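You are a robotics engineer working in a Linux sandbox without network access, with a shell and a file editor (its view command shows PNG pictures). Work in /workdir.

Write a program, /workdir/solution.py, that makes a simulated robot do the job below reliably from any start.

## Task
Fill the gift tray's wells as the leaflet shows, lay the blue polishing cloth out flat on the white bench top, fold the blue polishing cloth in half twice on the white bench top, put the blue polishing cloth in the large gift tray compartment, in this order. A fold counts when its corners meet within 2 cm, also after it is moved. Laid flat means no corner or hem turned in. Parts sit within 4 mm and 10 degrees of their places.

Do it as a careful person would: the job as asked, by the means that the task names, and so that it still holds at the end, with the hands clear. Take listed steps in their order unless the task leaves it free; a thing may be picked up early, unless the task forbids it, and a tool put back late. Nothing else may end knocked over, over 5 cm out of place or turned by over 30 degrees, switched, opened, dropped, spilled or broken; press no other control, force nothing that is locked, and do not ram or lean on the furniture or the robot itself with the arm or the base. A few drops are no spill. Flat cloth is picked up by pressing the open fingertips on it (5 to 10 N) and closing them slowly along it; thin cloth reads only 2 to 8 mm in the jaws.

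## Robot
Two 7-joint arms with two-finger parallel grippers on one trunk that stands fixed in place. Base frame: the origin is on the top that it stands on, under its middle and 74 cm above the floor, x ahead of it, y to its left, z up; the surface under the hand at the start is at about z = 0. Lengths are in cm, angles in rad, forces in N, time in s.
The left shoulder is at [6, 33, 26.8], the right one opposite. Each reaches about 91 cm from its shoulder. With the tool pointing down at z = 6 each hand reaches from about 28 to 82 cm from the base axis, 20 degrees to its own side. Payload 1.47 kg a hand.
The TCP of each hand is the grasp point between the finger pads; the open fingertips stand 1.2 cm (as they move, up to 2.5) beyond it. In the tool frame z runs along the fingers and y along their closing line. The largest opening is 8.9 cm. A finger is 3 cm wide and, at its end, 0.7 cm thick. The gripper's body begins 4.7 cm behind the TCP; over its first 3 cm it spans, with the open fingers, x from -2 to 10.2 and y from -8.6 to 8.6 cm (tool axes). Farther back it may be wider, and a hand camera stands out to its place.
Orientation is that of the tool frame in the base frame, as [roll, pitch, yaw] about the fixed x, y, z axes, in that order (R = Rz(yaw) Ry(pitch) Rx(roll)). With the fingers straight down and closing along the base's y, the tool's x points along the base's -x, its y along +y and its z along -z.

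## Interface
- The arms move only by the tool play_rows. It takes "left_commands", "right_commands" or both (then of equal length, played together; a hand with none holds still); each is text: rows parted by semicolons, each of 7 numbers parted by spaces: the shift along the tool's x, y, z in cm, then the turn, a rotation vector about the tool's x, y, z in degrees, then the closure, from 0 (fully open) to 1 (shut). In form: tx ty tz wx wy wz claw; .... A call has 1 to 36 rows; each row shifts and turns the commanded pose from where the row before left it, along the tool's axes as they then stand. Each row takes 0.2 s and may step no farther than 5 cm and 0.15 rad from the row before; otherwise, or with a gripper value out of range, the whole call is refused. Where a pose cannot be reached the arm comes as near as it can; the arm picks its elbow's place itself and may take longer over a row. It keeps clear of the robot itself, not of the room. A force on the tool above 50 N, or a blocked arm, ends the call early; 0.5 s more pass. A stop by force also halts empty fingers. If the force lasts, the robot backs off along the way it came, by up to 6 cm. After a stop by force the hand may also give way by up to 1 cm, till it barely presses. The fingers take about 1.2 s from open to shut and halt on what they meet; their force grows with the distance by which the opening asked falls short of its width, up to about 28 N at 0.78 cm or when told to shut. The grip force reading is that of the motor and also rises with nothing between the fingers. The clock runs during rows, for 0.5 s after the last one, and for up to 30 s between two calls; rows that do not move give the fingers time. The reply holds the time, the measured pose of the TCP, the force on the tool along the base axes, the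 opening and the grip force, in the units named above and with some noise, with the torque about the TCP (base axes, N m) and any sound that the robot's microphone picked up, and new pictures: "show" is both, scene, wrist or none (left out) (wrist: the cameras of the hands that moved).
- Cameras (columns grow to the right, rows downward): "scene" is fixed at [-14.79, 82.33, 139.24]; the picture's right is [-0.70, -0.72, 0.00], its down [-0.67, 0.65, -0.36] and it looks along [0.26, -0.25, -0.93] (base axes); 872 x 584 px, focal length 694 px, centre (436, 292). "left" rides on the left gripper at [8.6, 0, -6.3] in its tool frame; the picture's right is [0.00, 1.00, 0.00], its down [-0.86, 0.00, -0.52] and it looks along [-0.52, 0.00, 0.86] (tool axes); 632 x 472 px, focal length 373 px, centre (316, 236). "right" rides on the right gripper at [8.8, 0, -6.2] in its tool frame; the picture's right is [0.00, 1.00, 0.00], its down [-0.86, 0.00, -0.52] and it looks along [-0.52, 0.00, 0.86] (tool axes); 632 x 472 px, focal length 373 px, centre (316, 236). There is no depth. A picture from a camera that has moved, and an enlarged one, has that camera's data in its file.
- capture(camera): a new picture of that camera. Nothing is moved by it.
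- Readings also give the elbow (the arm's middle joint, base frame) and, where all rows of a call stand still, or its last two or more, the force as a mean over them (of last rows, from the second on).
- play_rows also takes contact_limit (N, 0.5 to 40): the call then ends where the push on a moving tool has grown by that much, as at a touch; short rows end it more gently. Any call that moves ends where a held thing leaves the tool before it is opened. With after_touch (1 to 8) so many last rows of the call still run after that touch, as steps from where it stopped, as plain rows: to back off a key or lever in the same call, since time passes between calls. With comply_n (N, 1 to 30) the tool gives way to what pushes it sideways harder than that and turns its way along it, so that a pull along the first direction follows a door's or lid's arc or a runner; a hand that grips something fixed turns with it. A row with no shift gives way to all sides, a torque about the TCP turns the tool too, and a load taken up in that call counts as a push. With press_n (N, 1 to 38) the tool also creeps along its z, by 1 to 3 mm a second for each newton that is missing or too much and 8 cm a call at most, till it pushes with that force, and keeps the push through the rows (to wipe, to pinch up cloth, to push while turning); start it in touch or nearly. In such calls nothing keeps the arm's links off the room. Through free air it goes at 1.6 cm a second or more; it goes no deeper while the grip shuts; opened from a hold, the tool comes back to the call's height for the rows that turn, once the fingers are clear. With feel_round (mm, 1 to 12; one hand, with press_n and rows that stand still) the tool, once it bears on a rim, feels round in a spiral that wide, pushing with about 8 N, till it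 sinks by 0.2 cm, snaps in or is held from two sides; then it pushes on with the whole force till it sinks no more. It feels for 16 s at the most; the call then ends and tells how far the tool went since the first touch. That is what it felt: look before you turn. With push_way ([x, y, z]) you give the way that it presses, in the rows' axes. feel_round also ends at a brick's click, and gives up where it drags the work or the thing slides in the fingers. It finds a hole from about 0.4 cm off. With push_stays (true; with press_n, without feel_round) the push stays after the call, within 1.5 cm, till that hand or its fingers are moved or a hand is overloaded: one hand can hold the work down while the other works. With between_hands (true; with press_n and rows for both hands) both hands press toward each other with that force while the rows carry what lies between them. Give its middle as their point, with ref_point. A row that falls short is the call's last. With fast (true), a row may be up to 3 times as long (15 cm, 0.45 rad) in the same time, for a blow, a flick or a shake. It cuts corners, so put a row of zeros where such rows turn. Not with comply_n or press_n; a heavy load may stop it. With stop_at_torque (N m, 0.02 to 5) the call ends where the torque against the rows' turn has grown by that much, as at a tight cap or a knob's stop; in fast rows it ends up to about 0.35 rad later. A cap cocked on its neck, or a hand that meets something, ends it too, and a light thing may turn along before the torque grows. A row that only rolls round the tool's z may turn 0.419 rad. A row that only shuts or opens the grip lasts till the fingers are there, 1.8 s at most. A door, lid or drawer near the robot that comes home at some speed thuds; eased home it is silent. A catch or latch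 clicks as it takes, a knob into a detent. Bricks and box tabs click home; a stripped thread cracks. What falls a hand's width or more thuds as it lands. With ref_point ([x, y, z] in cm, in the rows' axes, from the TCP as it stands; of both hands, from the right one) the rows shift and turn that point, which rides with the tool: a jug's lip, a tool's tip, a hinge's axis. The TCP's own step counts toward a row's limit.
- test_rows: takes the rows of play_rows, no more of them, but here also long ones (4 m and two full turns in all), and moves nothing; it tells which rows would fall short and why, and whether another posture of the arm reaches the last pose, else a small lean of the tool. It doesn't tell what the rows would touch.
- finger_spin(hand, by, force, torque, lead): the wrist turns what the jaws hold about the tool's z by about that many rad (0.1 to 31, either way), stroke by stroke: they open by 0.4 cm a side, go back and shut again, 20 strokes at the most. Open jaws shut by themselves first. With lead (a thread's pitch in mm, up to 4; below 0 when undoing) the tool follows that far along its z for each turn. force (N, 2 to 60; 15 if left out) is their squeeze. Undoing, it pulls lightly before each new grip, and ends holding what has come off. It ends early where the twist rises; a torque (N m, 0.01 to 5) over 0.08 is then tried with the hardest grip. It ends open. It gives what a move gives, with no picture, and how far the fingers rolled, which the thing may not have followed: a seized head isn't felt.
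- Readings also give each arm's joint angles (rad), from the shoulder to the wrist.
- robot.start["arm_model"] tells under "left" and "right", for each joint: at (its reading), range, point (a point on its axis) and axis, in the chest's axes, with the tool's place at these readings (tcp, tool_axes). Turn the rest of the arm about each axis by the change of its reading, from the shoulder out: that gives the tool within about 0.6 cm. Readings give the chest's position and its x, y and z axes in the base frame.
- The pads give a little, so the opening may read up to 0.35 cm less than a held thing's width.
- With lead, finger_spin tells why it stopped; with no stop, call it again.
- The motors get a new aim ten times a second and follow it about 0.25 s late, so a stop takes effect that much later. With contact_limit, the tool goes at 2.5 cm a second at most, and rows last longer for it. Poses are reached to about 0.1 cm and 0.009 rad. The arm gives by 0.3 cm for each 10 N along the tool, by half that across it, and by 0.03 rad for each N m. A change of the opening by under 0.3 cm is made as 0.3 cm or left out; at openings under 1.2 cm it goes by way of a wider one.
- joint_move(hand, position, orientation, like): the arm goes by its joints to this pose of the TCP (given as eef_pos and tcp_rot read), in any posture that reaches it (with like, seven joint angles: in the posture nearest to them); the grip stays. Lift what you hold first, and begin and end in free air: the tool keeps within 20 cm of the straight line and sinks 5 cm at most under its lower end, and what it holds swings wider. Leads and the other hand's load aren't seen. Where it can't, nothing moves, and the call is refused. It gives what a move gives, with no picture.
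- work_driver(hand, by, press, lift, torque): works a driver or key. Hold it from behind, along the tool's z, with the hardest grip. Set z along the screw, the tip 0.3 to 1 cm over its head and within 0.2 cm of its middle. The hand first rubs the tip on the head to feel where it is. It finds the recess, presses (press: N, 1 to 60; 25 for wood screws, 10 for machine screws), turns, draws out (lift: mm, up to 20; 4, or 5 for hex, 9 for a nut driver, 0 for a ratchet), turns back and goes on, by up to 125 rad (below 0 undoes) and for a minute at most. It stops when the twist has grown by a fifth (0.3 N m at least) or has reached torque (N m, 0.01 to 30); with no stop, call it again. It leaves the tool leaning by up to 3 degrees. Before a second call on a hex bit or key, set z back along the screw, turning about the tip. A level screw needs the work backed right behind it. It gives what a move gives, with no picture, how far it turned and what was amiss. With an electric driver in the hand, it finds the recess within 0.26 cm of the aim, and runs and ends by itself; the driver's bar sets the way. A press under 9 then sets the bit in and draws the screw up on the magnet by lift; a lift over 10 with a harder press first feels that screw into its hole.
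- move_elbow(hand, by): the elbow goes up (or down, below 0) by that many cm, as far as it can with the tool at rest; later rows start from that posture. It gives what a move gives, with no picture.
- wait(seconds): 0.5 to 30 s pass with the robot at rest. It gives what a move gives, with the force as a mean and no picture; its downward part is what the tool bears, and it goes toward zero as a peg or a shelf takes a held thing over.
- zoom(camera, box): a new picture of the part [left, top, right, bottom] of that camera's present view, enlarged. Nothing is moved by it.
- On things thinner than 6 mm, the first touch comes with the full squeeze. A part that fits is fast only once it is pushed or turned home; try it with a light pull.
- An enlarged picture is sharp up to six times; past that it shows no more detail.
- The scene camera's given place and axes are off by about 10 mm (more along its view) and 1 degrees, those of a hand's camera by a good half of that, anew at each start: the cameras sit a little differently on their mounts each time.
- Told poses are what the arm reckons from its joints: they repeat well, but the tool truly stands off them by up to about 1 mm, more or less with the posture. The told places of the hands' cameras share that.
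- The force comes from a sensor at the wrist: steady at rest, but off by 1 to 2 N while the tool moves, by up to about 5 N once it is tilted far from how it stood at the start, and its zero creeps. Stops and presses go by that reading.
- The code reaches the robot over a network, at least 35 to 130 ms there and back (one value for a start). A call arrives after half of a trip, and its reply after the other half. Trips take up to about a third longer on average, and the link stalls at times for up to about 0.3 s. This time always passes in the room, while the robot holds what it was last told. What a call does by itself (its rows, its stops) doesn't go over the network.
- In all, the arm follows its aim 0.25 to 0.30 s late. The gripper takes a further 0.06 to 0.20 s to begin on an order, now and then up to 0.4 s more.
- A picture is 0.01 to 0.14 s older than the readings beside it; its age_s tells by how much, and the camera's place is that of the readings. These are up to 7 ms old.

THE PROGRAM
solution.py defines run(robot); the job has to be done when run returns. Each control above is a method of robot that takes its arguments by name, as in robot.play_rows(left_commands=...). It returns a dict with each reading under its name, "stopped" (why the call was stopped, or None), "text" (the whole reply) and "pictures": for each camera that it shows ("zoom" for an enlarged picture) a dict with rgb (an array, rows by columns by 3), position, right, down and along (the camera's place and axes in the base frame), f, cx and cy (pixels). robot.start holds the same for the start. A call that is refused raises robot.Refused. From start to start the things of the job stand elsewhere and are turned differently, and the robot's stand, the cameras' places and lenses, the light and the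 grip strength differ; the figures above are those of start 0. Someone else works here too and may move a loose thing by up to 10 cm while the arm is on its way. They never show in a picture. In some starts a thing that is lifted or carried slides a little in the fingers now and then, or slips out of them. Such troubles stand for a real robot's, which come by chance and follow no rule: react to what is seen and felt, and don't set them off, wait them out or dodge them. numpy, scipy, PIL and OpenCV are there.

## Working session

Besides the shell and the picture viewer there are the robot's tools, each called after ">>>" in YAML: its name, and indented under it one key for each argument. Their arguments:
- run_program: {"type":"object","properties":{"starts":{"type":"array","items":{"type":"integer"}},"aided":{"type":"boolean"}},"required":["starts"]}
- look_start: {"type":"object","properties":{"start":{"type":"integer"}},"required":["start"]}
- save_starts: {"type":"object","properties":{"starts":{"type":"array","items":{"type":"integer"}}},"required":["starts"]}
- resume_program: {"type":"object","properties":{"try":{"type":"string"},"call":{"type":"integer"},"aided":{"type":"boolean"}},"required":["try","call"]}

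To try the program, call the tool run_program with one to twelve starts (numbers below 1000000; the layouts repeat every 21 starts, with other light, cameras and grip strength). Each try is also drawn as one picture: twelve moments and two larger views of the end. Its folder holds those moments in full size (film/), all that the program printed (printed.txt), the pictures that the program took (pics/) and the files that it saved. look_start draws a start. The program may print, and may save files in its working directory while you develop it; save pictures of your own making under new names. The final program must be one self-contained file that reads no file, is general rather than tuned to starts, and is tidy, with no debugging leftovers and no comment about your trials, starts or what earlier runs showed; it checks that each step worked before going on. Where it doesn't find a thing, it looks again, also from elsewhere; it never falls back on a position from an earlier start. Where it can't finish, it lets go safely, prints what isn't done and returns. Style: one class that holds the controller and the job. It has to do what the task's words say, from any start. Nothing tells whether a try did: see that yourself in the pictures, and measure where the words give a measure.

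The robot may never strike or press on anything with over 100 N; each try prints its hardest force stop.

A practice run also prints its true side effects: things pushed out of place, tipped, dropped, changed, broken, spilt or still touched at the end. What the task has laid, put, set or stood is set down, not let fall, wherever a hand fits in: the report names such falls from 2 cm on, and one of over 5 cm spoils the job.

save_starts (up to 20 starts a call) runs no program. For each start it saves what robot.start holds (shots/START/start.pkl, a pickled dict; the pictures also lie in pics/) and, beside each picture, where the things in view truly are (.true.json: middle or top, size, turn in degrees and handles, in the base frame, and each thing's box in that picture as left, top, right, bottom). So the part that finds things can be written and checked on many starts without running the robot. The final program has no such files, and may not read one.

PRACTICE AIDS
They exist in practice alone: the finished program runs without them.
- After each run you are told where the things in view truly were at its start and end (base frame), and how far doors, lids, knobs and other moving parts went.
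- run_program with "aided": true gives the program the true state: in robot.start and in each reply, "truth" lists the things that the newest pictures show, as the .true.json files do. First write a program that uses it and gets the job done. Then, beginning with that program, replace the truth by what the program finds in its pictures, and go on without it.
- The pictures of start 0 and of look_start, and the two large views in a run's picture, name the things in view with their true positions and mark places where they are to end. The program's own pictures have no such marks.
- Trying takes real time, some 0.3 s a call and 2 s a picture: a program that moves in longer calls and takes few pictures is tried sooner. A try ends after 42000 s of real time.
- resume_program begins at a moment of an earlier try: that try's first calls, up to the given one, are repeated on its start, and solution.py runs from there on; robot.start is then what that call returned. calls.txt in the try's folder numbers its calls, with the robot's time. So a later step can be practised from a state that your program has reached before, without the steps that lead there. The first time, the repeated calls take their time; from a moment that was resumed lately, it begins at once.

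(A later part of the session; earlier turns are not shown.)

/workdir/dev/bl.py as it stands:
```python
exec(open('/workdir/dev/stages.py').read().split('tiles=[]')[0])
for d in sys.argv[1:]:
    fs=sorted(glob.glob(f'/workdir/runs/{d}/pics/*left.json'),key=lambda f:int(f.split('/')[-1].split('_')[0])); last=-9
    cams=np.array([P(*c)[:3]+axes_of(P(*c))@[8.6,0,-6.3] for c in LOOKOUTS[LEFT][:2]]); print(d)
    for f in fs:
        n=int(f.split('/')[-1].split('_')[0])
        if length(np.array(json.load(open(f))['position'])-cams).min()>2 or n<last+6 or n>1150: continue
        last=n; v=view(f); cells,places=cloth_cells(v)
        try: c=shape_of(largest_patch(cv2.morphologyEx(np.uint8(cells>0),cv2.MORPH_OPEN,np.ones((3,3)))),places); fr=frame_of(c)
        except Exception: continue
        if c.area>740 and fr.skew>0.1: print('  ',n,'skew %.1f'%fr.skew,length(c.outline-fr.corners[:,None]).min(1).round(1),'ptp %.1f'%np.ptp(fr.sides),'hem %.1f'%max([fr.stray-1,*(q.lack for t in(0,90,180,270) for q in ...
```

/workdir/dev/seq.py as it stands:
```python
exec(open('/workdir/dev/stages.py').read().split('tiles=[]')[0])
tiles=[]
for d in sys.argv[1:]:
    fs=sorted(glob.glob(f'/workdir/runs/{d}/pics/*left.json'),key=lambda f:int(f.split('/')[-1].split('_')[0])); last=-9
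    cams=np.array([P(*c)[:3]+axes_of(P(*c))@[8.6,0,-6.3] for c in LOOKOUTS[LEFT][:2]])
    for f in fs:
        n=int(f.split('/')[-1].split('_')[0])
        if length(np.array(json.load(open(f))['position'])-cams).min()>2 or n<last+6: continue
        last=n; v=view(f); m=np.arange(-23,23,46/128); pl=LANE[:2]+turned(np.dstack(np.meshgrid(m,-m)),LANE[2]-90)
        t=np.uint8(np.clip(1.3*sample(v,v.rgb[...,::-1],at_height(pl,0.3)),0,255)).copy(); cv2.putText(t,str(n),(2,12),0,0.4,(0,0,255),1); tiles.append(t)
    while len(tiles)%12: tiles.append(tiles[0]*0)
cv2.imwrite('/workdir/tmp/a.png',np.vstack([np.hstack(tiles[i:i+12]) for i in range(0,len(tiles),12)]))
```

View /workdir/tmp/a.png

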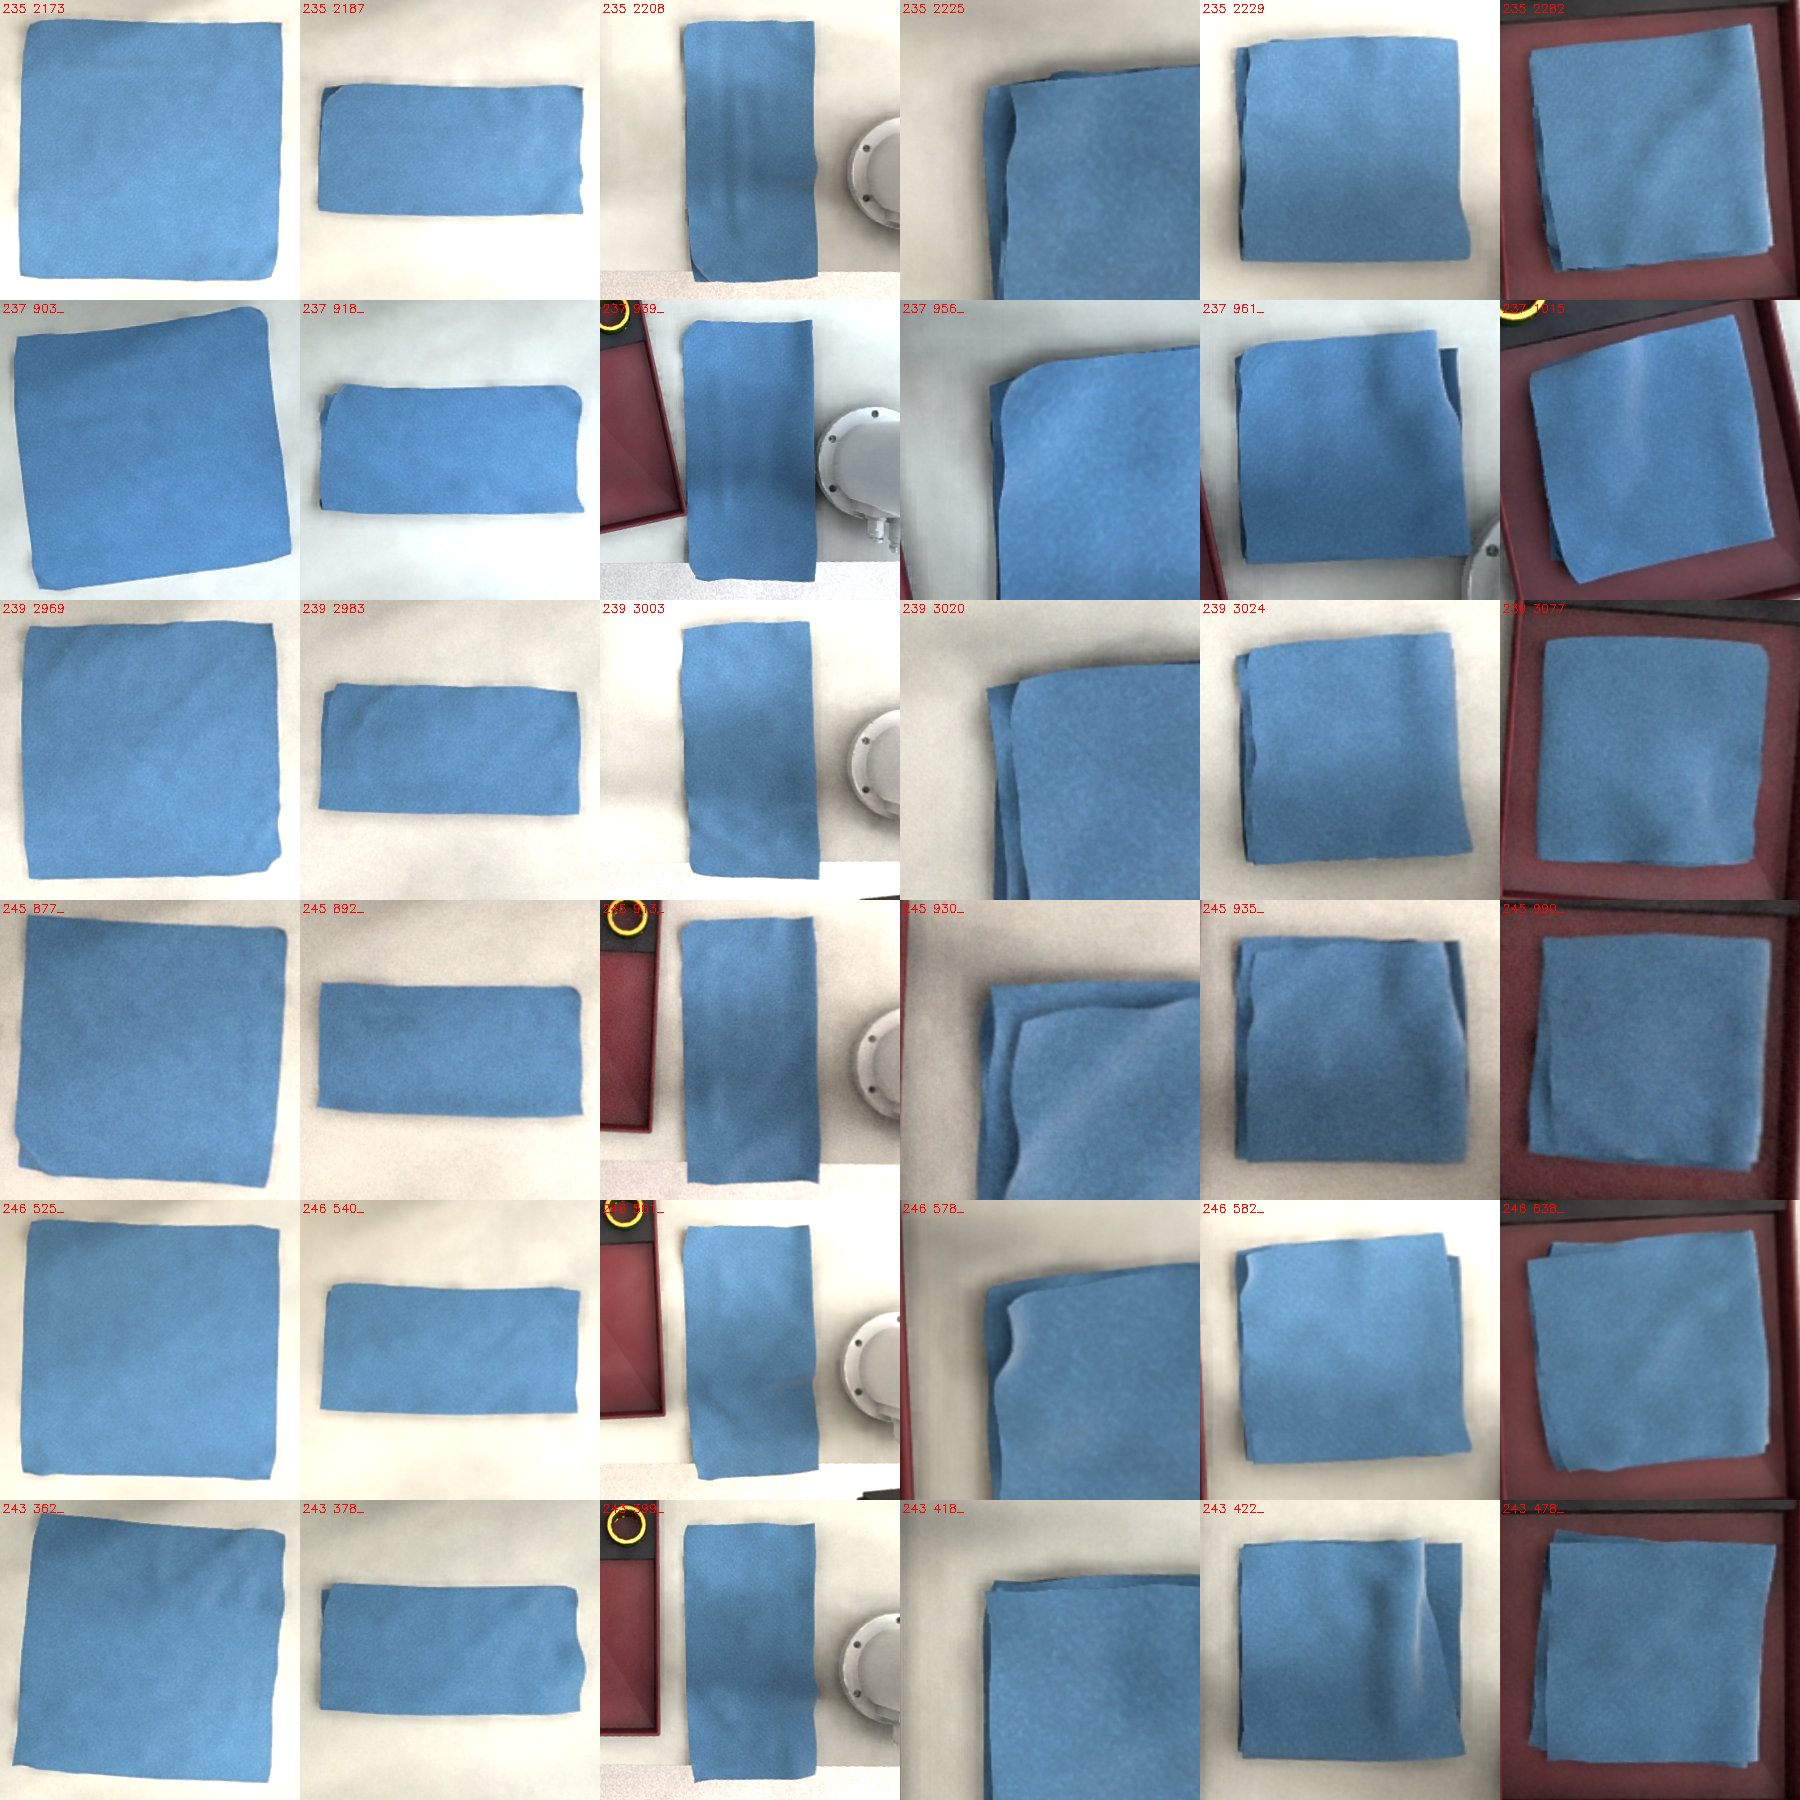

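```bash
cd /workdir; sed -i "s/if c.area>740 and fr.skew>0.1: print('  ',n,/if c.area>740: print('  ',n,fr.sides.round(1),/" dev/bl.py; (python3 dev/bl.py 152_start238 152_start245 > tmp/b1.txt & python3 dev/bl.py 152_start239 152_start246 > tmp/b2.txt; wait); cat tmp/b1.txt tmp/b2.txt; sed "s/or n<last+6: continue/or n<last+6 or n>1300: continue/" dev/seq.py > dev/seq2.py; python3 dev/seq2.py 152_start238 152_start239
```

```text
152_start238
   256 [28.4 28.9 30.3 27.7] skew -1.8 [0.4 0.3 0.8 0.4] ptp 2.7 hem 0.0
   280 [28.4 28.7 30.3 27.7] skew -1.7 [0.5 0.3 0.7 0.4] ptp 2.6 hem 0.0
   308 [30.  26.5 29.4 26.9] skew -0.3 [0.2 0.1 0.5 0.4] ptp 3.5 hem 2.0
   346 [29.8 29.8 29.8 29.5] skew -0.8 [0.3 0.2 0.7 0.4] ptp 0.3 hem -0.3
   372 [29.8 29.7 30.  29.5] skew -0.5 [0.2 0.4 0.7 0.5] ptp 0.5 hem -0.3
   399 [29.7 27.  29.9 28.2] skew 1.5 [0.3 0.5 0.  0.3] ptp 2.9 hem 1.4
   423 [29.8 27.1 29.8 28.1] skew 1.5 [0.3 0.6 0.  0.2] ptp 2.8 hem 1.4
   448 [29.8 27.  29.9 28.2] skew 1.6 [0.3 0.6 0.1 0.2] ptp 3.0 hem 1.4
   475 [30.  30.2 29.7 27.5] skew 1.3 [0.2 1.8 0.6 0.4] ptp 2.6 hem 0.8
   495 [29.9 29.7 29.7 29.4] skew -0.3 [0.2 1.5 0.5 0.3] ptp 0.5 hem 0.5
   521 [29.8 29.7 29.8 29.3] skew -0.2 [0.1 1.5 0.5 0.4] ptp 0.5 hem 0.5
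   547 [29.5 27.9 30.  27.9] skew 0.8 [0.5 0.8 0.1 0.3] ptp 2.1 hem -0.2
   578 [29.8 27.8 30.  27.6] skew 0.8 [0.5 0.8 0.1 0.3] ptp 2.4 hem -0.2
   603 [29.8 27.7 29.9 27.7] skew 0.9 [0.7 0.8 0.  0.3] ptp 2.2 hem -0.2
   629 [29.7 27.6 30.  24.5] skew 1.4 [0.5 0.1 0.8 0.5] ptp 5.4 hem 3.4
   670 [30.  29.7 29.8 29.4] skew -0.6 [0.3 0.3 0.8 0.6] ptp 0.7 hem -0.2
   694 [30.  29.6 29.8 29.4] skew -0.6 [0.3 0.3 0.8 0.6] ptp 0.6 hem -0.2
   720 [29.7 28.  30.1 27.9] skew 0.8 [0.5 0.5 0.3 0.2] ptp 2.2 hem -0.5
   750 [29.8 27.9 30.1 27.8] skew 0.9 [0.5 0.4 0.2 0.3] ptp 2.3 hem -0.5
   776 [29.9 27.9 30.1 27.8] skew 0.9 [0.5 0.5 0.2 0.1] ptp 2.3 hem -0.5
   802 [29.9 27.7 29.8 29.1] skew -1.6 [0.1 0.1 0.5 0.7] ptp 2.2 hem -0.3
   813 [30.  29.2 29.8 28.4] skew -0.1 [0.  0.1 0.5 0.5] ptp 1.6 hem -0.2
   837 [30.  29.2 29.7 28.4] skew 0.1 [0.1 0.1 0.4 0.6] ptp 1.7 hem -0.1
   863 [29.8 28.4 29.9 27.8] skew 1.0 [0.5 0.8 0.2 0.1] ptp 2.1 hem -0.2
   887 [29.7 28.  30.2 27.8] skew 1.2 [0.1 0.7 0.1 0.3] ptp 2.4 hem -0.3
   912 [29.9 28.1 30.1 27.7] skew 1.3 [0.1 0.8 0.1 0.2] ptp 2.4 hem -0.2
   938 [30.2 28.4 29.6 27.7] skew -0.3 [0.4 0.7 0.7 0.2] ptp 2.5 hem -0.2
   962 [30.2 29.9 29.5 29.4] skew -0.7 [0.5 0.7 0.8 0.2] ptp 0.8 hem -0.2
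   998 [30.  30.2 29.6 29.3] skew -0.5 [0.3 1.7 0.8 0.2] ptp 1.0 hem 0.7
152_start245
   501 [29.  29.1 29.2 28.1] skew -0.6 [0.6 0.5 0.7 0.5] ptp 1.1 hem -0.3
   534 [29.  29.  29.1 28.5] skew -0.9 [0.1 0.5 0.7 0.5] ptp 0.6 hem -0.3
   560 [29.  28.5 29.1 28.8] skew -0.4 [0.8 0.9 0.6 0.2] ptp 0.6 hem -0.1
   584 [28.9 28.5 29.2 28.7] skew -0.6 [0.9 0.9 0.7 0.2] ptp 0.7 hem -0.1
   608 [29.1 28.5 29.2 28.8] skew -0.4 [0.9 0.6 0.8 0.4] ptp 0.6 hem -0.1
   652 [29.1 28.7 29.1 28.9] skew -0.6 [0.1 0.6 0.9 0.4] ptp 0.4 hem -0.1
   678 [29.  28.3 29.5 29.3] skew -0.1 [1.  0.2 1.8 0.3] ptp 1.2 hem 0.8
   701 [28.8 28.5 29.6 29.2] skew 0.1 [0.9 0.2 1.8 0.3] ptp 1.1 hem 0.8
   727 [29.4 28.4 28.9 29. ] skew -0.9 [0.3 0.8 0.4 0.5] ptp 1.0 hem -0.2
   752 [29.3 28.5 29.  29. ] skew -1.1 [0.3 0.7 0.5 0.4] ptp 0.8 hem -0.3
   778 [28.6 28.3 29.6 28.9] skew -0.6 [0.6 0.9 1.2 0.3] ptp 1.3 hem 0.2
   792 [28.6 28.3 29.7 28.9] skew -0.6 [0.7 0.9 1.2 0.2] ptp 1.3 hem 0.2
   818 [29.4 28.8 29.  28.9] skew 0.4 [0.  0.5 0.5 0.4] ptp 0.6 hem -0.5
   842 [29.4 28.8 29.1 28.9] skew 0.4 [0.  0.5 0.5 0.4] ptp 0.6 hem -0.4
   877 [29.4 28.8 29.1 29. ] skew 0.3 [0.  0.5 0.7 1. ] ptp 0.6 hem -0.0
152_start239
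   357 [27.7 28.6 29.1 28. ] skew -0.4 [0.7 0.3 0.9 1.5] ptp 1.4 hem 0.5
   382 [27.7 28.5 29.  28. ] skew -0.3 [0.6 0.2 0.8 1.6] ptp 1.3 hem 0.6
   409 [28.7 25.3 28.6 26.4] skew 1.0 [0.8 0.6 0.2 0.2] ptp 3.4 hem 3.1
   446 [28.6 25.4 28.9 26.4] skew 1.6 [0.3 0.7 0.1 0.4] ptp 3.5 hem 3.0
   470 [28.6 25.4 28.9 26.4] skew 1.8 [0.4 0.7 0.1 0.5] ptp 3.5 hem 3.0
   496 [28.  28.8 29.  26.8] skew -0.2 [0.8 0.7 0.7 1. ] ptp 2.1 hem 2.0
   508 [28.  28.8 28.9 27. ] skew -0.3 [0.8 0.7 0.7 1.1] ptp 1.9 hem 2.0
   557 [28.1 28.9 28.7 27.8] skew -0.7 [0.7 0.3 0.6 1. ] ptp 1.1 hem 1.4
   583 [28.5 25.5 28.9 27.5] skew 2.2 [0.8 0.6 0.2 1. ] ptp 3.4 hem 2.8
   620 [28.5 25.5 29.2 27. ] skew 2.2 [0.4 0.7 0.3 0.8] ptp 3.7 hem 2.8
   646 [28.5 25.6 29.1 26.9] skew 2.1 [0.4 0.7 0.4 0.7] ptp 3.5 hem 2.9
   763 [28.5 25.6 29.4 27.5] skew 2.2 [0.4 0.7 0.5 0.7] ptp 3.8 hem 2.9
   776 [28.3 25.7 29.1 26.9] skew 2.3 [0.2 0.6 0.4 0.5] ptp 3.4 hem 2.9
   801 [28.3 25.6 29.  27. ] skew 2.3 [0.2 0.6 0.4 0.5] ptp 3.4 hem 2.9
   1076 [28.9 28.  28.4 24.5] skew -2.0 [0.4 0.6 0.6 0.5] ptp 4.4 hem 2.9
   1094 [28.9 27.9 28.4 24.6] skew -2.1 [0.4 0.7 0.6 0.5] ptp 4.3 hem 2.8
   1118 [28.9 28.  28.4 24.6] skew -2.4 [0.5 0.6 0.6 0.4] ptp 4.3 hem 2.7
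152_start246
   413 [28.2 28.  28.3 27.9] skew -1.6 [1.2 0.5 0.2 0. ] ptp 0.4 hem 1.1
   438 [28.1 28.1 28.3 27.7] skew -1.6 [1.1 0.5 0.1 0.1] ptp 0.5 hem 1.3
   465 [28.3 27.9 28.4 28.3] skew 1.1 [0.4 0.5 0.5 0.7] ptp 0.5 hem -0.3
   490 [28.3 27.9 28.4 28.4] skew 1.1 [0.4 0.4 0.5 0.7] ptp 0.5 hem -0.3
   514 [28.3 27.9 28.4 28.4] skew 1.0 [0.4 0.3 0.4 0.6] ptp 0.5 hem -0.4
   525 [28.4 28.1 28.9 28.5] skew -0.0 [0.5 0.2 0.6 0.6] ptp 0.8 hem -0.4
```

View /workdir/tmp/a.png

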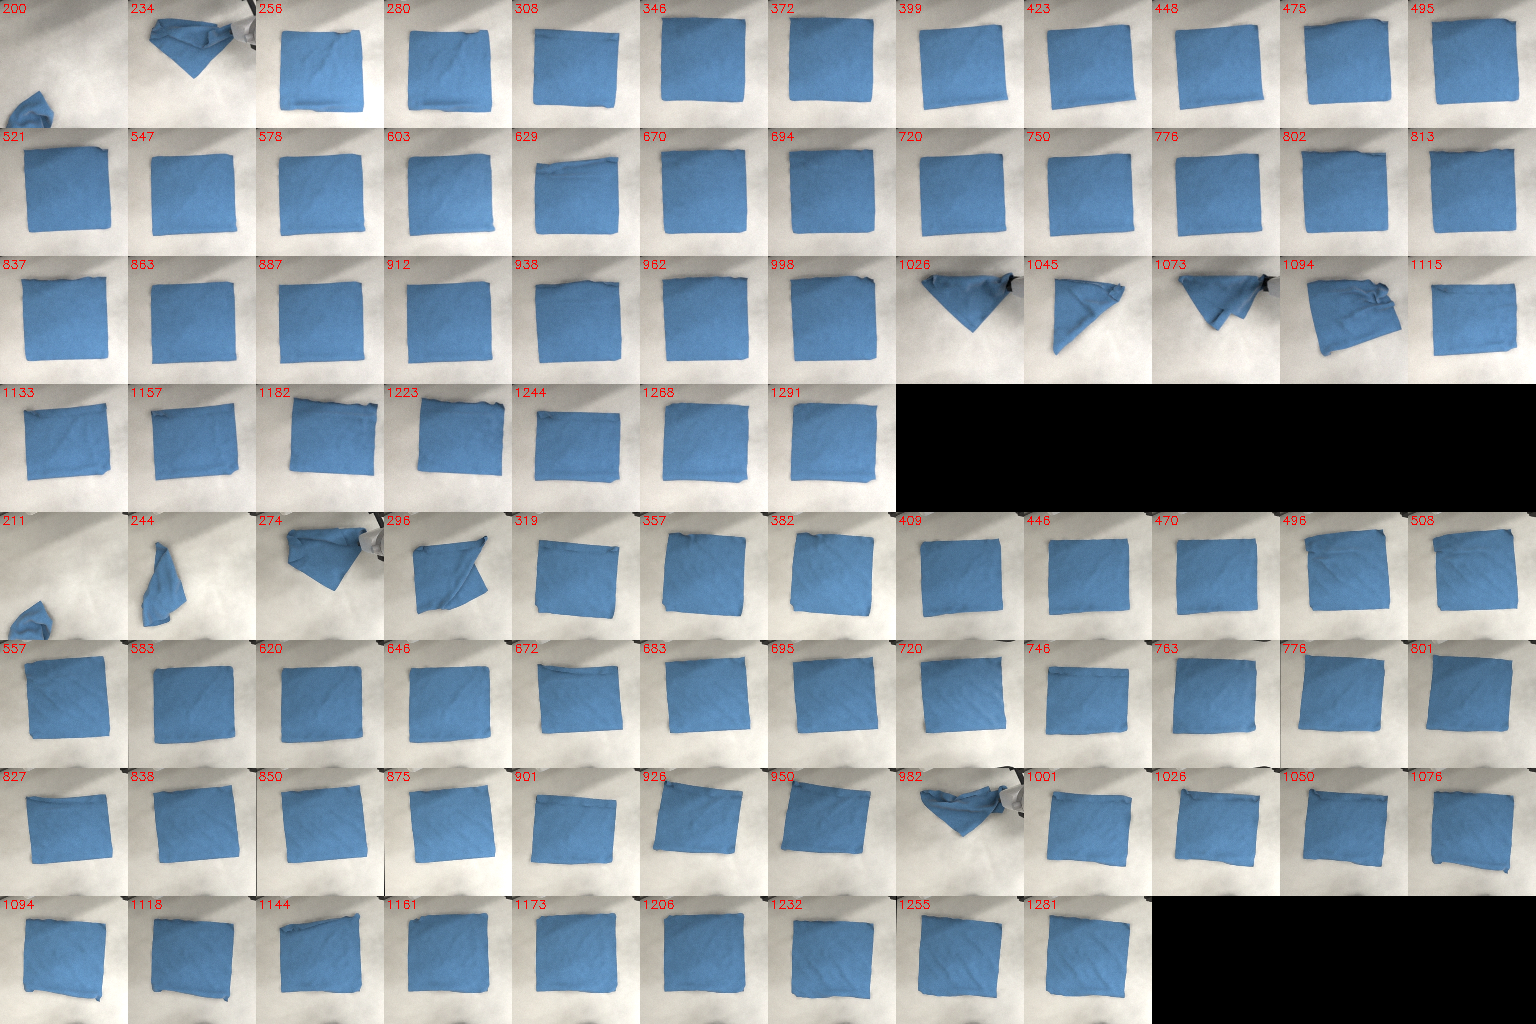

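```bash
cd /workdir; for s in 125 136 144 146 147 149; do echo $s; grep -h "skew" src_$s/*.py | cut -c1-200 | head -7; done; for f in sk gs rs; do echo == $f; head -c 1500 dev/$f.py; done
```

```text
125
                           heading=heading([1, 1, -1, -1] @ corners), skew=np.ptp(length(corners[:2] - corners[2:])),
        """From where the camera sees the part well, down to the grasp; askew only where there is no other room."""
        askew = [way(yaw, 0, lean, 0.7) for yaw in yaws for lean in (16 * outward, -16 * outward)]
        costs = np.repeat([0.0, 1.1], [len(square), len(askew)])
        return self.best_way(LEFT, square + askew, opening, ["tray"] * (part.floor > 0), costs)
        return in_place and lack < tolerance + 0.6 and frame.skew < 2.2
136
                           heading=heading([1, 1, -1, -1] @ corners), skew=np.ptp(length(corners[:2] - corners[2:])),
        """From where the camera sees the part well, down to the grasp; askew only where there is no other room."""
        askew = [way(yaw, 0, lean, 0.7) for yaw in yaws for lean in (16 * outward, -16 * outward)]
        costs = np.repeat([0.0, 1.1], [len(square), len(askew)])
        return self.best_way(LEFT, square + askew, opening, ["tray"] * (part.floor > 0), costs)
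        return in_place and lack < tolerance + 0.6 and frame.skew < 2.5
        skew = length(frame.corners[1] - frame.corners[3]) - length(frame.corners[0] - frame.corners[2]) - 0.5
144
                           heading=heading([1, 1, -1, -1] @ corners), skew=np.ptp(length(corners[:2] - corners[2:])),
        """From where the camera sees the part well, down to the grasp; askew only where there is no other room."""
        askew = [way(yaw, 0, lean, 0.7) for yaw in yaws for lean in (16 * outward, -16 * outward)]
        costs = np.repeat([0.0, 1.1], [len(square), len(askew)])
        return self.best_way(LEFT, square + askew, opening, part.floor > 0, costs)
        return in_place and lack < tolerance + 0.6 and frame.skew < 2.5
        skew = length(frame.corners[1] - frame.corners[3]) - length(frame.corners[0] - frame.corners[2]) - 0.5
146
                           heading=heading([1, 1, -1, -1] @ corners), skew=np.ptp(length(corners[:2] - corners[2:])),
        """From where the camera sees the part well, down to the grasp; askew only where there is no other room."""
        askew = [way(yaw, 0, lean, 0.7) for yaw in yaws for lean in (16 * outward, -16 * outward)]
        costs = np.repeat([0.0, 1.1], [len(square), len(askew)])
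        return self.best_way(LEFT, square + askew, opening, part.floor > 0, costs)
        return in_place and lack < tolerance + 0.6 and frame.skew < 2.5
        skew = length(frame.corners[1] - frame.corners[3]) - length(frame.corners[0] - frame.corners[2]) - 0.5
147
                           heading=heading([1, 1, -1, -1] @ corners), skew=np.ptp(length(corners[:2] - corners[2:])),
        """From where the camera sees the part well, down to the grasp; askew only where there is no other room."""
        askew = [way(yaw, 0, lean, 0.7) for yaw in yaws for lean in (16 * outward, -16 * outward)]
        costs = np.repeat([0.0, 1.1], [len(square), len(askew)])
        return self.best_way(LEFT, square + askew, opening, part.floor > 0, costs)
        return in_place and lack < tolerance + 0.6 and frame.skew < 2.5 and frame.blunt < 1.55
        skew = length(frame.corners[1] - frame.corners[3]) - length(frame.corners[0] - frame.corners[2]) - 0.5
149
                           heading=heading([1, 1, -1, -1] @ corners), skew=np.diff(length(corners[:2] - corners[2:]))[0],
        """From where the camera sees the part well, down to the grasp; askew only where there is no other room."""
        askew = [way(yaw, 0, lean, 0.7) for yaw in yaws for lean in (16 * outward, -16 * outward)]
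        costs = np.repeat([0.0, 1.1], [len(square), len(askew)])
        return self.best_way(LEFT, square + askew, opening, part.floor > 0, costs)
        """Whether the cloth lies at its full size in the lane, with room to fold it and no skew that can't be smoothed out."""
        square = 0.5 - tolerance < frame.skew < 2.5 and np.ptp(frame.sides) < 2.1 and frame.blunt < 1.55
== sk
exec(open('/workdir/dev/off.py').read())
import re,json
# diagonals (stiff, soft) by truth and by frame, each time the cloth is flat
for d in sorted(glob.glob(f'/workdir/runs/{sys.argv[1]}/')):
    out=[]; last=None; seen=False
    for l in open(d+'log.txt'):
        if 'lay_edge' in l: seen=False
        if ' cap left' in l and 'see_cloth' in l: last=int(l.split()[0][1:]); who=l
        if l.startswith('CLOTH'): C=np.array(json.loads(l[6:].split(' open')[0])); op=l.split('open ')[1].split()[0]
        if l.startswith('FRAME') and float(l.split()[2])>0.975 and not seen:
            seen=True; j,v=restore(d+f'c{last:03d}.pkl'); cells,places=cloth_cells(v); cl=shape_of(largest_patch(cells>0),places); f=frame_of(cl)
            idx=[length(f.corners-c[:2]).argmin() for c in C]; F=f.corners[idx]
            out.append('%s %.1f/%.1f(%.1f/%.1f)%s'%('hs'[idx[0]%2],length(F[0]-F[2]),length(F[1]-F[3]),length(C[0]-C[2]),length(C[1]-C[3]),op))
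    print(d[-3:-1],*out[:7])
== gs
exec(open('/workdir/dev/ds.py').read())
# gap story of each fold
np.set_printoptions(precision=1,floatmode='fixed',sign=' ')
for r in dataset(sys.argv[1:]):
    def d(C,h): return np.r_[turned((C[0]-C[1])[:2],-h)[::-1],turned((C[3]-C[2])[:2],-h)[::-1]][[0,2,1,3]]
    f=frame_of(shape(r.flat_f)); s=f'{r.name:8}{r.par} k{np.diff(length(f.corners[:2]-f.corners[2:]))[0]:4.1f}'
    if hasattr(r,'laid'): s+=f' laid{d(r.laid,-24)}'
    if hasattr(r,'bench'): s+=f' bench{d(r.bench,90)*[1,-1,1,1]} pair{(r.bench[2:].mean(0)-r.bench[:2].mean(0))} G{gap(r.bench):.1f}'
    for k in ('edge2','tray'):
        if hasattr(r,k): s+=f' {gap(getattr(r,k)):.1f}'
    print(s)
== rs
import glob,re,sys
# round by round: O/L, true openness, hem strokes, corner looks
for pat in sys.argv[1:]:
  for f in sorted(glob.glob(f'/workdir/runs/{pat}/log.txt')):
    out=[]; who=''; fresh=False; hs=False
    for l in open(f):
        if l.startswith('#'):
            who=l
            if ('draw_out>bite>pinch' in l or 'take_tip>bite>pinch' in l): out.append('| O'); fresh=True
            if re.search('lay_again>bite>pinch l|lay_again>.*pinch l',l): out.append('| L'); fresh=True
            if 'fold_lengthwise>pinch l' in l: out.append('| FOLD')
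            if 'lay_in_tray>take' in l and out[-1]!='TRAY': out.append('TRAY')
        if l.startswith('CLOTH') and 'take_trailing' not in who and (fresh or hs): out.append('%d%%'%(100*float(l.split('open ')[1].split()[0]))); fresh=hs=False
        if l.startswith('SMOOTH'):
            a=int(l.split()[1])
            if a%90: out.append('s')
            elif not hs: out.append({0:'hF',90:'hL',-90:'hR'}.get(a,'hN')); hs=True
        if l.startswith('UNCURL'): out.append('u')
        if l.startswith('CORNER'):
            w=l.split(); tag={'45':'fl','-45':'fr','135':'nl','-135':'nr'}.get(w[1],'?')
            if len(w)>6 and int(w[6][1])%2: tag=tag.upper()
            out.append((tag if out[-1] not in 'su' else '')+'%.1f/%.1f'%(float(w[3]),max(0,float(w[5]))))
        if 'RAISE' in l and out: out.append('!'+('NR' if 'no room' in l else l.split('RAISE ')[1][:22].replace(' ','_')))
        if 'bite False' in l: out.append('miss')
```

```bash
cd /workdir; time python3 dev/gs.py '14[3-9]_*' '13[5-9]_*' 2>&1 | sort -t k -k2 -g | tail -70
```

```text
136_107 shsh k-1.9 laid[-0.1  0.8  0.1 -0.7] bench[ 0.0  0.5  0.1 -0.6] pair[-0.6  0.8  0.7] G1.4 2.7 2.1
146_121 shsh k-1.6 laid[-0.6 -0.1 -0.4 -0.4]
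136_103 shsh k-0.8 laid[ 0.1  0.7 -0.8 -0.5] bench[-0.2  0.2 -0.5 -0.5] pair[-0.5  0.6  0.7] G1.4 2.0 1.9
146_113 shsh k-0.6 laid[-0.0  0.2 -0.1 -0.4] bench[-0.1 -0.2  0.0 -0.3] pair[ 0.8 -0.2  0.8] G1.3 1.8 1.0
146_114 shsh k-0.6 laid[ 0.2  0.4 -1.3 -1.0]
149_138 shsh k-0.5 laid[ 0.0  0.9 -0.4 -0.3] bench[ 0.0  0.3 -0.5 -0.1] pair[ 0.5  0.2  0.8] G1.2 1.6 1.1
149_137 shsh k-0.4 laid[ 0.0  0.5 -0.9 -0.1]
149_141 shsh k-0.4 laid[ 0.4  0.8 -0.2 -1.0] bench[ 0.2  0.2 -0.2 -0.6] pair[ 1.0 -0.4  0.6] G1.4 1.1 0.7
146_112 shsh k-0.3 laid[ 0.1  0.2 -0.1 -0.5] bench[-0.1 -0.2 -0.1 -0.2] pair[ 0.8 -0.2  0.3] G1.0 1.3 0.9
136_106 shsh k-0.2 laid[-0.7  0.6 -0.1  0.4] bench[-0.7 -0.0 -0.3  0.2] pair[ 0.3 -0.2  0.8] G1.2 1.5 1.1
146_116 shsh k-0.2 laid[ 0.4  1.0  0.0 -0.0] bench[ 0.2 -0.2  0.5  0.3] pair[ 0.1 -0.4  0.5] G1.0 1.1 1.1
149_140 hshs k-0.2 laid[-0.2 -0.8 -0.4 -2.1] bench[ 0.0 -1.3 -0.6 -1.8] pair[-0.4 -0.9  0.2] G2.3 2.2 2.3
147_135 shsh k 0.0 laid[-0.5  0.4 -1.0 -0.1] bench[-0.4  0.2 -0.4 -0.1] pair[ 0.4 -0.2  0.1] G0.9 0.5 0.4
149_136 shsh k 0.0 laid[-0.2  0.1 -0.2 -0.0] bench[-0.4 -0.1 -0.3  0.3] pair[ 0.7  0.3  0.9] G1.6 1.9 1.1
149_139 shsh k-0.0 laid[ 0.2 -0.0  0.0 -0.8] bench[ 0.2 -0.5 -0.0 -0.7] pair[ 0.4 -0.5  0.1] G0.9 0.8 0.9
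149_147 shsh k 0.1 laid[ 0.5  1.0 -0.0 -0.1] bench[ 0.5  0.3  0.1 -0.1] pair[ 0.7  0.1  0.9] G1.5 1.7 1.0
146_115 shsh k 0.2 laid[ 0.1  0.8  0.2 -0.0] bench[ 0.0 -0.4 -0.1  0.3] pair[ 0.1  0.2  0.6] G0.8 1.5 1.0
147_130 shsh k 0.2 laid[ 1.5  0.8 -1.1 -0.6] bench[ 1.4  0.3 -1.3 -0.7] pair[ 1.7  0.2  0.8] G2.9 3.1 2.5
149_145 shsh k 0.2 laid[ 1.1  0.8  0.3 -0.1] bench[ 0.4 -0.1 -0.2  0.1] pair[ 0.9 -1.1 -0.0] G1.6 1.5 1.4
147_129 hshs k 0.3 laid[ 0.0  0.8  0.1 -0.0] bench[-0.1 -0.1 -0.5 -0.1] pair[ 0.1 -0.1  0.7] G1.2 1.9 1.5
149_145 shsh k 0.3 laid[ 6.2  0.4 -5.8 -3.1] bench[ 5.4 -0.4 -6.4 -0.8] pair[ 3.1  3.3  0.1] G9.1 8.9 18.3
146_118 shsh k 0.4
149_137 shsh k 0.4 laid[ 0.8  0.0 -0.7 -0.4] bench[ 0.3 -0.2 -0.5 -0.5] pair[ 0.2  0.0  0.7] G1.1 1.7 1.0
146_123 hshs k 0.5 laid[ 0.2  0.0 -0.1 -0.4] bench[ 0.0 -0.4 -0.7 -0.3] pair[ 0.3 -0.3  0.3] G0.8 0.8 0.9
147_126 shsh k 0.5 laid[ 0.8  0.6  0.5 -0.6] bench[ 0.5 -0.2 -0.4 -0.2] pair[ 0.2 -0.3  0.7] G0.9 1.5 0.9
147_127 shsh k 0.5 laid[ 0.0  1.2 -0.2 -0.1] bench[-0.1  0.3 -0.2  0.2] pair[ 0.9  0.1  0.8] G1.4 1.9 1.2
149_144 shsh k 0.5 laid[ 0.5  1.2 -1.4 -0.8] bench[ 0.2  0.2 -1.2 -0.3] pair[ 0.7  0.5  0.0] G1.5 1.6 1.2
136_108 shsh k 0.6 laid[ 0.1  0.9 -0.1 -0.5] bench[ 0.1 -0.0 -0.5 -0.9] pair[-0.2 -0.6  0.3] G1.4 1.2 1.5
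149_142 shsh k 0.6 laid[-0.2  0.5 -0.1 -0.8] bench[-0.2 -0.0 -0.2 -0.3] pair[ 1.3 -0.8  0.5] G1.7 1.6 1.0
149_146 shsh k 0.6 laid[ 0.4  1.0 -0.3 -0.2] bench[ 0.2  0.7 -0.3 -0.1] pair[ 0.9 -0.1  0.9] G1.6 1.6 1.3
136_99  shsh k 0.7 laid[ 0.6  0.4 -0.8 -0.4] bench[ 0.4 -0.1 -0.6 -0.0] pair[ 0.4 -0.5  0.4] G0.9 1.4 0.7
146_118 shsh k 0.7 laid[ 1.8  1.4 -2.0 -3.0]
146_122 shsh k 0.7 laid[ 1.0  0.3 -0.1 -0.7]
136_105 shsh k 0.8 laid[ 0.0  0.4  0.5 -0.3] bench[-0.1 -0.3  0.3 -0.5] pair[-0.2  0.6  0.1] G1.0 1.1 0.9
146_114 shsh k 0.8 laid[ 1.7  0.5 -1.2 -0.0] bench[ 0.9 -0.3 -1.0 -0.0] pair[ 0.5  0.6  0.4] G1.6 1.9 1.8
146_121 shsh k 0.8 laid[ 0.2  1.0 -1.6 -0.1] bench[ 0.2 -0.1 -1.1 -0.0] pair[ 0.3  0.6  0.3] G1.4 2.1 1.6
147_124 hshs k 0.8 laid[ 0.7  1.5  3.1 -1.2]
147_132 shsh k 0.8 laid[ 0.1  1.0 -1.5 -1.0] bench[ 0.1 -0.0 -0.8 -0.3] pair[ 0.2 -0.5  0.5] G1.4 1.4 1.1
149_143 shsh k 0.8 laid[ 0.4  1.3 -0.7 -0.0] bench[ 0.3  0.5 -0.6 -0.2] pair[ 0.4  0.6  0.1] G1.1 1.7 0.9
136_111 shsh k 0.9 laid[ 0.8  1.2 -0.5 -0.1] bench[ 0.5  0.5 -0.2  0.1] pair[ 0.1  0.2  0.5] G0.9 1.3 1.0
147_124 shsh k 0.9 laid[ 1.0  2.0 -0.8 -0.1] bench[ 0.6  0.4 -0.4 -0.6] pair[ 0.8  0.2  0.0] G1.3 1.9 1.2
146_119 shsh k 1.0 laid[ 0.5  0.9 -0.1 -0.7]
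146_117 hshs k 1.1 laid[-0.6  0.5 -1.1 -0.1] bench[-0.1 -0.4 -1.2 -0.4] pair[-0.0  0.8  0.7] G1.7 2.0 2.0
146_117 shsh k 1.1 laid[ 0.5  0.9 -0.2 -0.3]
136_109 hshs k 1.5 laid[-0.8  0.3 -0.8  0.7] bench[-0.4 -1.0 -1.0 -0.0] pair[-0.6  0.8  0.4] G2.0 2.2 2.3
146_119 hshs k 1.6 laid[-0.4  0.1 -0.4 -0.0] bench[-0.4 -0.8 -0.9 -0.3] pair[ 0.2  0.5  0.8] G1.8 2.4 2.2
146_118 hshs k 1.8 laid[-0.8  0.0 -0.2 -1.2]
146_120 hshs k 1.8 laid[-0.7  0.3  2.2 -0.7] bench[-1.2 -0.2  0.9 -0.2] pair[ 1.0  0.8  0.0] G2.1 2.1 2.1
136_100 shsh k 1.9 laid[ 0.7  1.6 -1.3 -0.3] bench[ 0.6  0.9 -0.6 -0.3] pair[-0.6  1.1  0.9] G1.8 2.1 2.0
136_102 hshs k 1.9 laid[-0.6  0.5 -0.9 -1.1] bench[-0.3 -0.6 -0.9 -0.6] pair[-0.2 -0.1  0.9] G1.4 1.9 1.7
136_104 hshs k 2.0 laid[-1.8 -4.0 -1.7 -0.8] bench[-1.5 -4.2 -2.0  0.2] pair[-0.1  0.2  0.9] G4.7 5.1 13.6
147_133 hshs k 2.1 laid[-0.9 -0.2 -0.9 -0.4] bench[-0.7 -0.6 -1.5 -0.5] pair[ 0.1  0.5  0.1] G1.7 1.9 2.2
135_90  hshs k 2.3 laid[ 0.2  0.2 -0.3 -0.2]
146_114 hshs k 2.4 laid[-0.5  0.1 -0.8 -0.6]
147_131 hshs k 2.4 laid[ 0.4  0.7 -0.4 -1.1] bench[ 0.3 -0.1 -0.7 -0.7] pair[ 0.9 -0.5  0.7] G1.6 1.2 1.1
147_128 hshs k 2.8 laid[ 0.0  0.0 -0.2 -0.2] bench[ 0.1 -0.8 -0.6  0.2] pair[ 0.6 -0.1  0.8] G1.2 1.8 1.5
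147_125 hshs k 3.1 laid[ 1.8  1.4  2.7 -1.0] bench[ 2.3  0.9  2.2 -0.5] pair[ 0.5  0.7  0.4] G3.2 3.3 3.3
147_133 hshs k 3.6 laid[-2.2  1.0 -1.9 -0.2] bench[-0.2 -0.4 -2.6  0.2] pair[-1.1  2.0  0.4] G3.7 4.1 9.1
real	0m9.936s
user	0m6.330s
sys	0m1.028s
```

```bash
cd /workdir; cat dev/ds.py; python3 dev/sk.py '14[79]_*' | cut -c1-250; grep -n -A16 "def square_up" src_147/70_fold.py | head -40
```

```text
exec(open('/workdir/dev/off.py').read())
import re,json
def dataset(pats):
  R=[]
  for f in sorted(sum([glob.glob(f'/workdir/runs/{a}/log.txt') for a in pats],[])):
    L=open(f).read().split('\n'); who=''; r=None; last=None; cap=None
    for l in L:
        if l.startswith('#'):
            who=l
            if ' cap ' in l: cap=f[:-7]+'c%03d.pkl'%int(l.split()[0][1:])
            m=re.search(r' ([lr]) \[([^\]]*)\]',l)
            if m and r is not None:
                p=np.array([float(x) for x in m[2].split()]); p[:3]+=fingertip(0.2)*axes_of(p)[:,2]
                if 'fold_lengthwise>pinch' in l: r['pinch'+m[1]]=p
                if 'fold_across>take_overhang>grip' in l: r['grip']=p; r['gw']=float(l.split('w=')[1].split(',')[0]); r['ngrip']=r.get('ngrip',0)+1
                if 'fold_across>steer' in l: r['end']=p; r['endcall']=int(l.split()[0][1:])
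                if 'lay_in_tray' in l: r['stow']=1
        if l.startswith('SHORT'):
            o=[int(x) for x in re.findall(r'c(\d)',l)]; o=[o[i] for i in (2,1,0,3)]
            sh=np.array([float(x) for x in re.findall(r'c\d (\S+)',l)])[[2,1,0,3]]
            r=dict(name=f.split('runs/')[-1][:-8].replace('start',''),order=o,par=''.join('hs'[i%2] for i in o),flat=last[o],flat_f=cap,short=sh); R.append(r)
        if l.startswith('CLOTH'):
            last=np.array(json.loads(l[6:].split(' open')[0]))
            if r is None: continue
            k=None
            if 'spread_cloth' in who: r=None; continue
            if 'fold_lengthwise' in who: k='lifted' if 'lifted' not in r else 'laid'
            elif 'fold_across>steer' in who: k='held'
            elif 'fold_across>slip_off' in who: k='freed'
            elif 'slide_to' in who: k='edge2' if 'held' in r else 'edge1'
            elif 'see_folded' in who: k='tray' if 'stow' in r else 'bench' if 'held' in r else 'strip'
            if k: r[k]=last[r['order']]; r[k+'_f']=cap
  return [SimpleNamespace(**r) for r in R]
def gap(C): return length(C[:,None]-C).max()
def rt(C,a=0):
    d=turned(C[:,:2]-C[:,:2].mean(0),-a-45); return d[:,0],-d[:,1]
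def modes(C,a=0):
    r,t=rt(C,a); M=np.array([[1,-1,1,-1],[-1,-1,1,1],[1,-1,-1,1]])/2; return np.r_[M@t,M@r]
COL=[(0,0,255),(0,200,0),(255,0,255),(0,255,255)]
def crop(f,C,mid,half,px=320,z=0.3,text=''):
    j,v=restore(f); m=(np.arange(px)+.5)/px*2*half-half
    P_=np.dstack([mid[0]-m[:,None]+0*m, mid[1]-m[None]+0*m[:,None]])
    im=sample(v,v.rgb[...,::-1],at_height(P_,z)); im=(255*(im/im.max())**0.8).astype(np.uint8).copy()
    for c,col in zip(C,COL):
        q=to_level(v,to_pixels(v,c[None]),z)[0]; cv2.circle(im,(int((mid[1]-q[1]+half)/2/half*px),int((mid[0]-q[0]+half)/2/half*px)),2,col,-1)
    cv2.putText(im,text,(3,16),0,0.55,(0,0,255),2); return im
def rawcrop(f,C,size=260,px=320,text=''):
    j,v=restore(f); Q=to_pixels(v,C); q0=np.round(Q.mean(0)); k=px/size
    im=cv2.resize(cv2.getRectSubPix(v.rgb[...,::-1].copy(),(size,size),tuple(q0-.5)),(px,px),interpolation=cv2.INTER_CUBIC); im=(255*(im/im.max())**0.8).astype(np.uint8)
    for q,col in zip(Q,COL): cv2.circle(im,tuple(((q-q0+size/2)*k).astype(int)),2,col,-1)
    cv2.putText(im,text,(3,16),0,0.55,(0,0,255),2); return im
def shape(f):
    j,v=restore(f); cells,places=cloth_cells(v)
    return shape_of(largest_patch(cv2.morphologyEx(np.uint8(cells>0),cv2.MORPH_OPEN,np.ones((3,3)))),places)
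24 s 41.4/40.2(41.4/40.0)0.98 h 40.0/40.8(39.5/39.5)0.96 s 41.2/40.0(40.8/37.7)0.97 h 40.1/40.9(39.7/39.4)0.97 h 40.9/39.9(40.7/37.4)0.96 s 41.2/40.2(41.0/38.2)0.97
25 s 41.1/39.8(40.4/39.1)0.97 h 41.5/40.4(40.9/39.3)0.99
26 s 40.9/39.9(39.7/36.7)0.95 h 39.9/40.9(37.8/40.3)0.96 h 39.6/41.2(38.3/40.1)0.96 s 41.2/40.8(40.6/40.2)0.98
27 s 40.7/40.1(37.4/39.2)0.94
28 s 40.3/40.3(40.9/39.2)0.96 h 41.6/40.7(41.0/39.6)0.99
29 h 40.3/40.3(40.3/36.7)0.94 h 41.0/40.9(40.9/33.4)0.97 h 40.7/41.2(39.8/40.0)0.97
30 h 41.4/39.9(40.7/37.6)0.96 s 41.2/39.5(41.0/38.6)0.95
31 h 41.5/40.3(41.3/40.1)0.98
32 s 41.0/40.3(40.9/39.8)0.98
33 s 41.3/39.9(40.8/38.3)0.96 h 40.8/39.9(39.9/39.4)0.96 h 41.5/40.2(41.1/39.0)0.97
34
35 s 39.8/41.0(38.7/36.5)0.94 h 39.9/41.4(38.8/35.9)0.96 s 41.0/40.7(40.7/37.7)0.97 h 40.2/41.3(38.7/38.3)0.97 s 41.6/40.9(41.1/39.8)0.99 h 40.4/41.3(39.2/38.0)0.97 s 41.5/40.9(41.0/40.0)0.99
36 h 41.0/41.2(40.4/39.5)0.98 s 41.2/41.2(40.9/40.9)1.0
37 h 41.0/40.2(40.8/38.8)0.97 s 41.4/40.0(40.8/39.2)0.97 h 40.8/40.3(40.1/38.8)0.96 s 41.0/40.5(40.6/39.8)0.98
38 s 41.5/39.8(41.4/39.6)0.97
39 s 41.0/39.6(40.3/39.4)0.96 h 40.8/40.7(40.1/40.1)0.97 s 40.9/39.8(39.9/39.5)0.96
40 s 40.0/40.8(40.6/36.0)0.95 h 40.3/40.3(40.1/38.1)0.95
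41 s 41.3/39.5(40.3/39.3)0.96
42 s 39.9/40.2(40.7/39.4)0.96 h 40.9/40.3(40.3/39.0)0.98 s 41.1/40.3(40.4/39.3)0.98 h 41.0/40.1(40.1/39.6)0.98 s 41.0/40.3(40.4/39.9)0.98
43 s 41.4/40.1(41.4/38.5)0.98 h 41.2/40.4(40.8/34.8)0.97 s 41.6/39.9(40.3/37.7)0.97 h 41.5/40.4(40.9/39.5)0.98 s 41.4/40.5(41.3/39.3)0.99
44 s 40.8/40.4(39.7/39.9)0.97
45 s 40.9/40.6(39.8/39.5)0.98 s 41.1/39.4(41.0/38.5)0.95
46 s 41.1/40.6(41.3/40.3)0.99
47 s 41.3/39.6(39.3/39.0)0.95
4:    def square_up(self, frame):
5-        """Hold the flat cloth and smooth it out along its shorter diagonal, too far since it springs back. Gives its new frame."""
6-        skew = length(frame.corners[1] - frame.corners[3]) - length(frame.corners[0] - frame.corners[2]) - 0.5
7-        if abs(skew) < 0.5:
8-            return frame
9-        near, corner = (RIGHT, 2) if skew > 0 else (LEFT, 3)
10-        way = unit(frame.corners[corner] - frame.middle)
11-        tips = [pose_at(frame.middle + (13.5 if hand == near else -8.5) * way, 0.4, frame.heading - 90, lean)
12-                for hand, lean in zip(SIDE, [(0, 13), (-10, -6)])]
13-        outs = np.linspace(-0.3, 1, 20).clip(0) * min(1.5 * abs(skew) + 0.8, 4.2)
14-        with suppress(RuntimeError):
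15-            for hand, above in zip(SIDE, self.abreast(-2, 7, 26, (-90, -90), 12)):
16-                self.travel(hand, above, 1.3)
17-            self.steer(SIDE, [[raised(tip, 2.2) for tip in tips], tips], 1.2)
18-            self.play({hand: [shifted(self.pose(hand), (hand == near) * out * way) for out in outs] for hand in SIDE}, press_n=6)
19-        self.stand_back()
20-        return frame_of(self.see_cloth())
```

```bash
cd /workdir; python3 dev/gs.py '12[5-9]_*' '13[0-4]_*' 2>&1 | sort -t k -k2 -g | cut -c1-110 | tail -50; ls runs | sed 's/_.*//' | uniq -c | tail -32 | tr '\n' ' '
```

```text
130_97  shsh k-3.8 laid[-0.6 -0.3 -0.4  0.0]
132_97  shsh k-0.3 laid[ 0.3  0.8 -0.0  0.2] bench[ 0.2 -0.1  0.1 -0.3] pair[-0.2  0.1  0.5] G1.0 1.5 1.2
128_97  shsh k-0.2 laid[ 0.8  1.4 -0.0 -1.5]
131_97  shsh k 1.5 laid[ 0.7  1.3 -0.2 -0.1] bench[ 0.7 -0.0 -0.0 -0.4] pair[-0.1  0.8  0.6] G1.4 1.8 2.0
129_97  shsh k 1.8 laid[ 0.8  1.5 -0.1 -0.3]
127_97  shsh k 2.2 laid[ 0.9  1.4  0.0 -0.2]
133_90  hshs k 2.5 laid[ 0.5  0.5 -0.6 -0.3] bench[ 0.5 -0.7 -0.9  0.2] pair[ 0.5  0.1  1.1] G1.5 2.6 2.4
134_90  hshs k 2.5 laid[ 0.2 -1.3 -0.3 -1.8] bench[ 0.2 -1.4 -0.6 -1.2] pair[-0.2 -0.8  1.4] G2.4 2.4 2.3
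      1 121       1 122       1 123       1 124       1 125       1 126       1 127       1 128       1 129       1 130       1 131       1 132       1 133       1 134       1 135      12 136       1 137       1 138       1 139       1 140       1 141       1 142       1 143       1 144       1 145      12 146      12 147       1 148      12 149      12 150      12 151      12 152 
```

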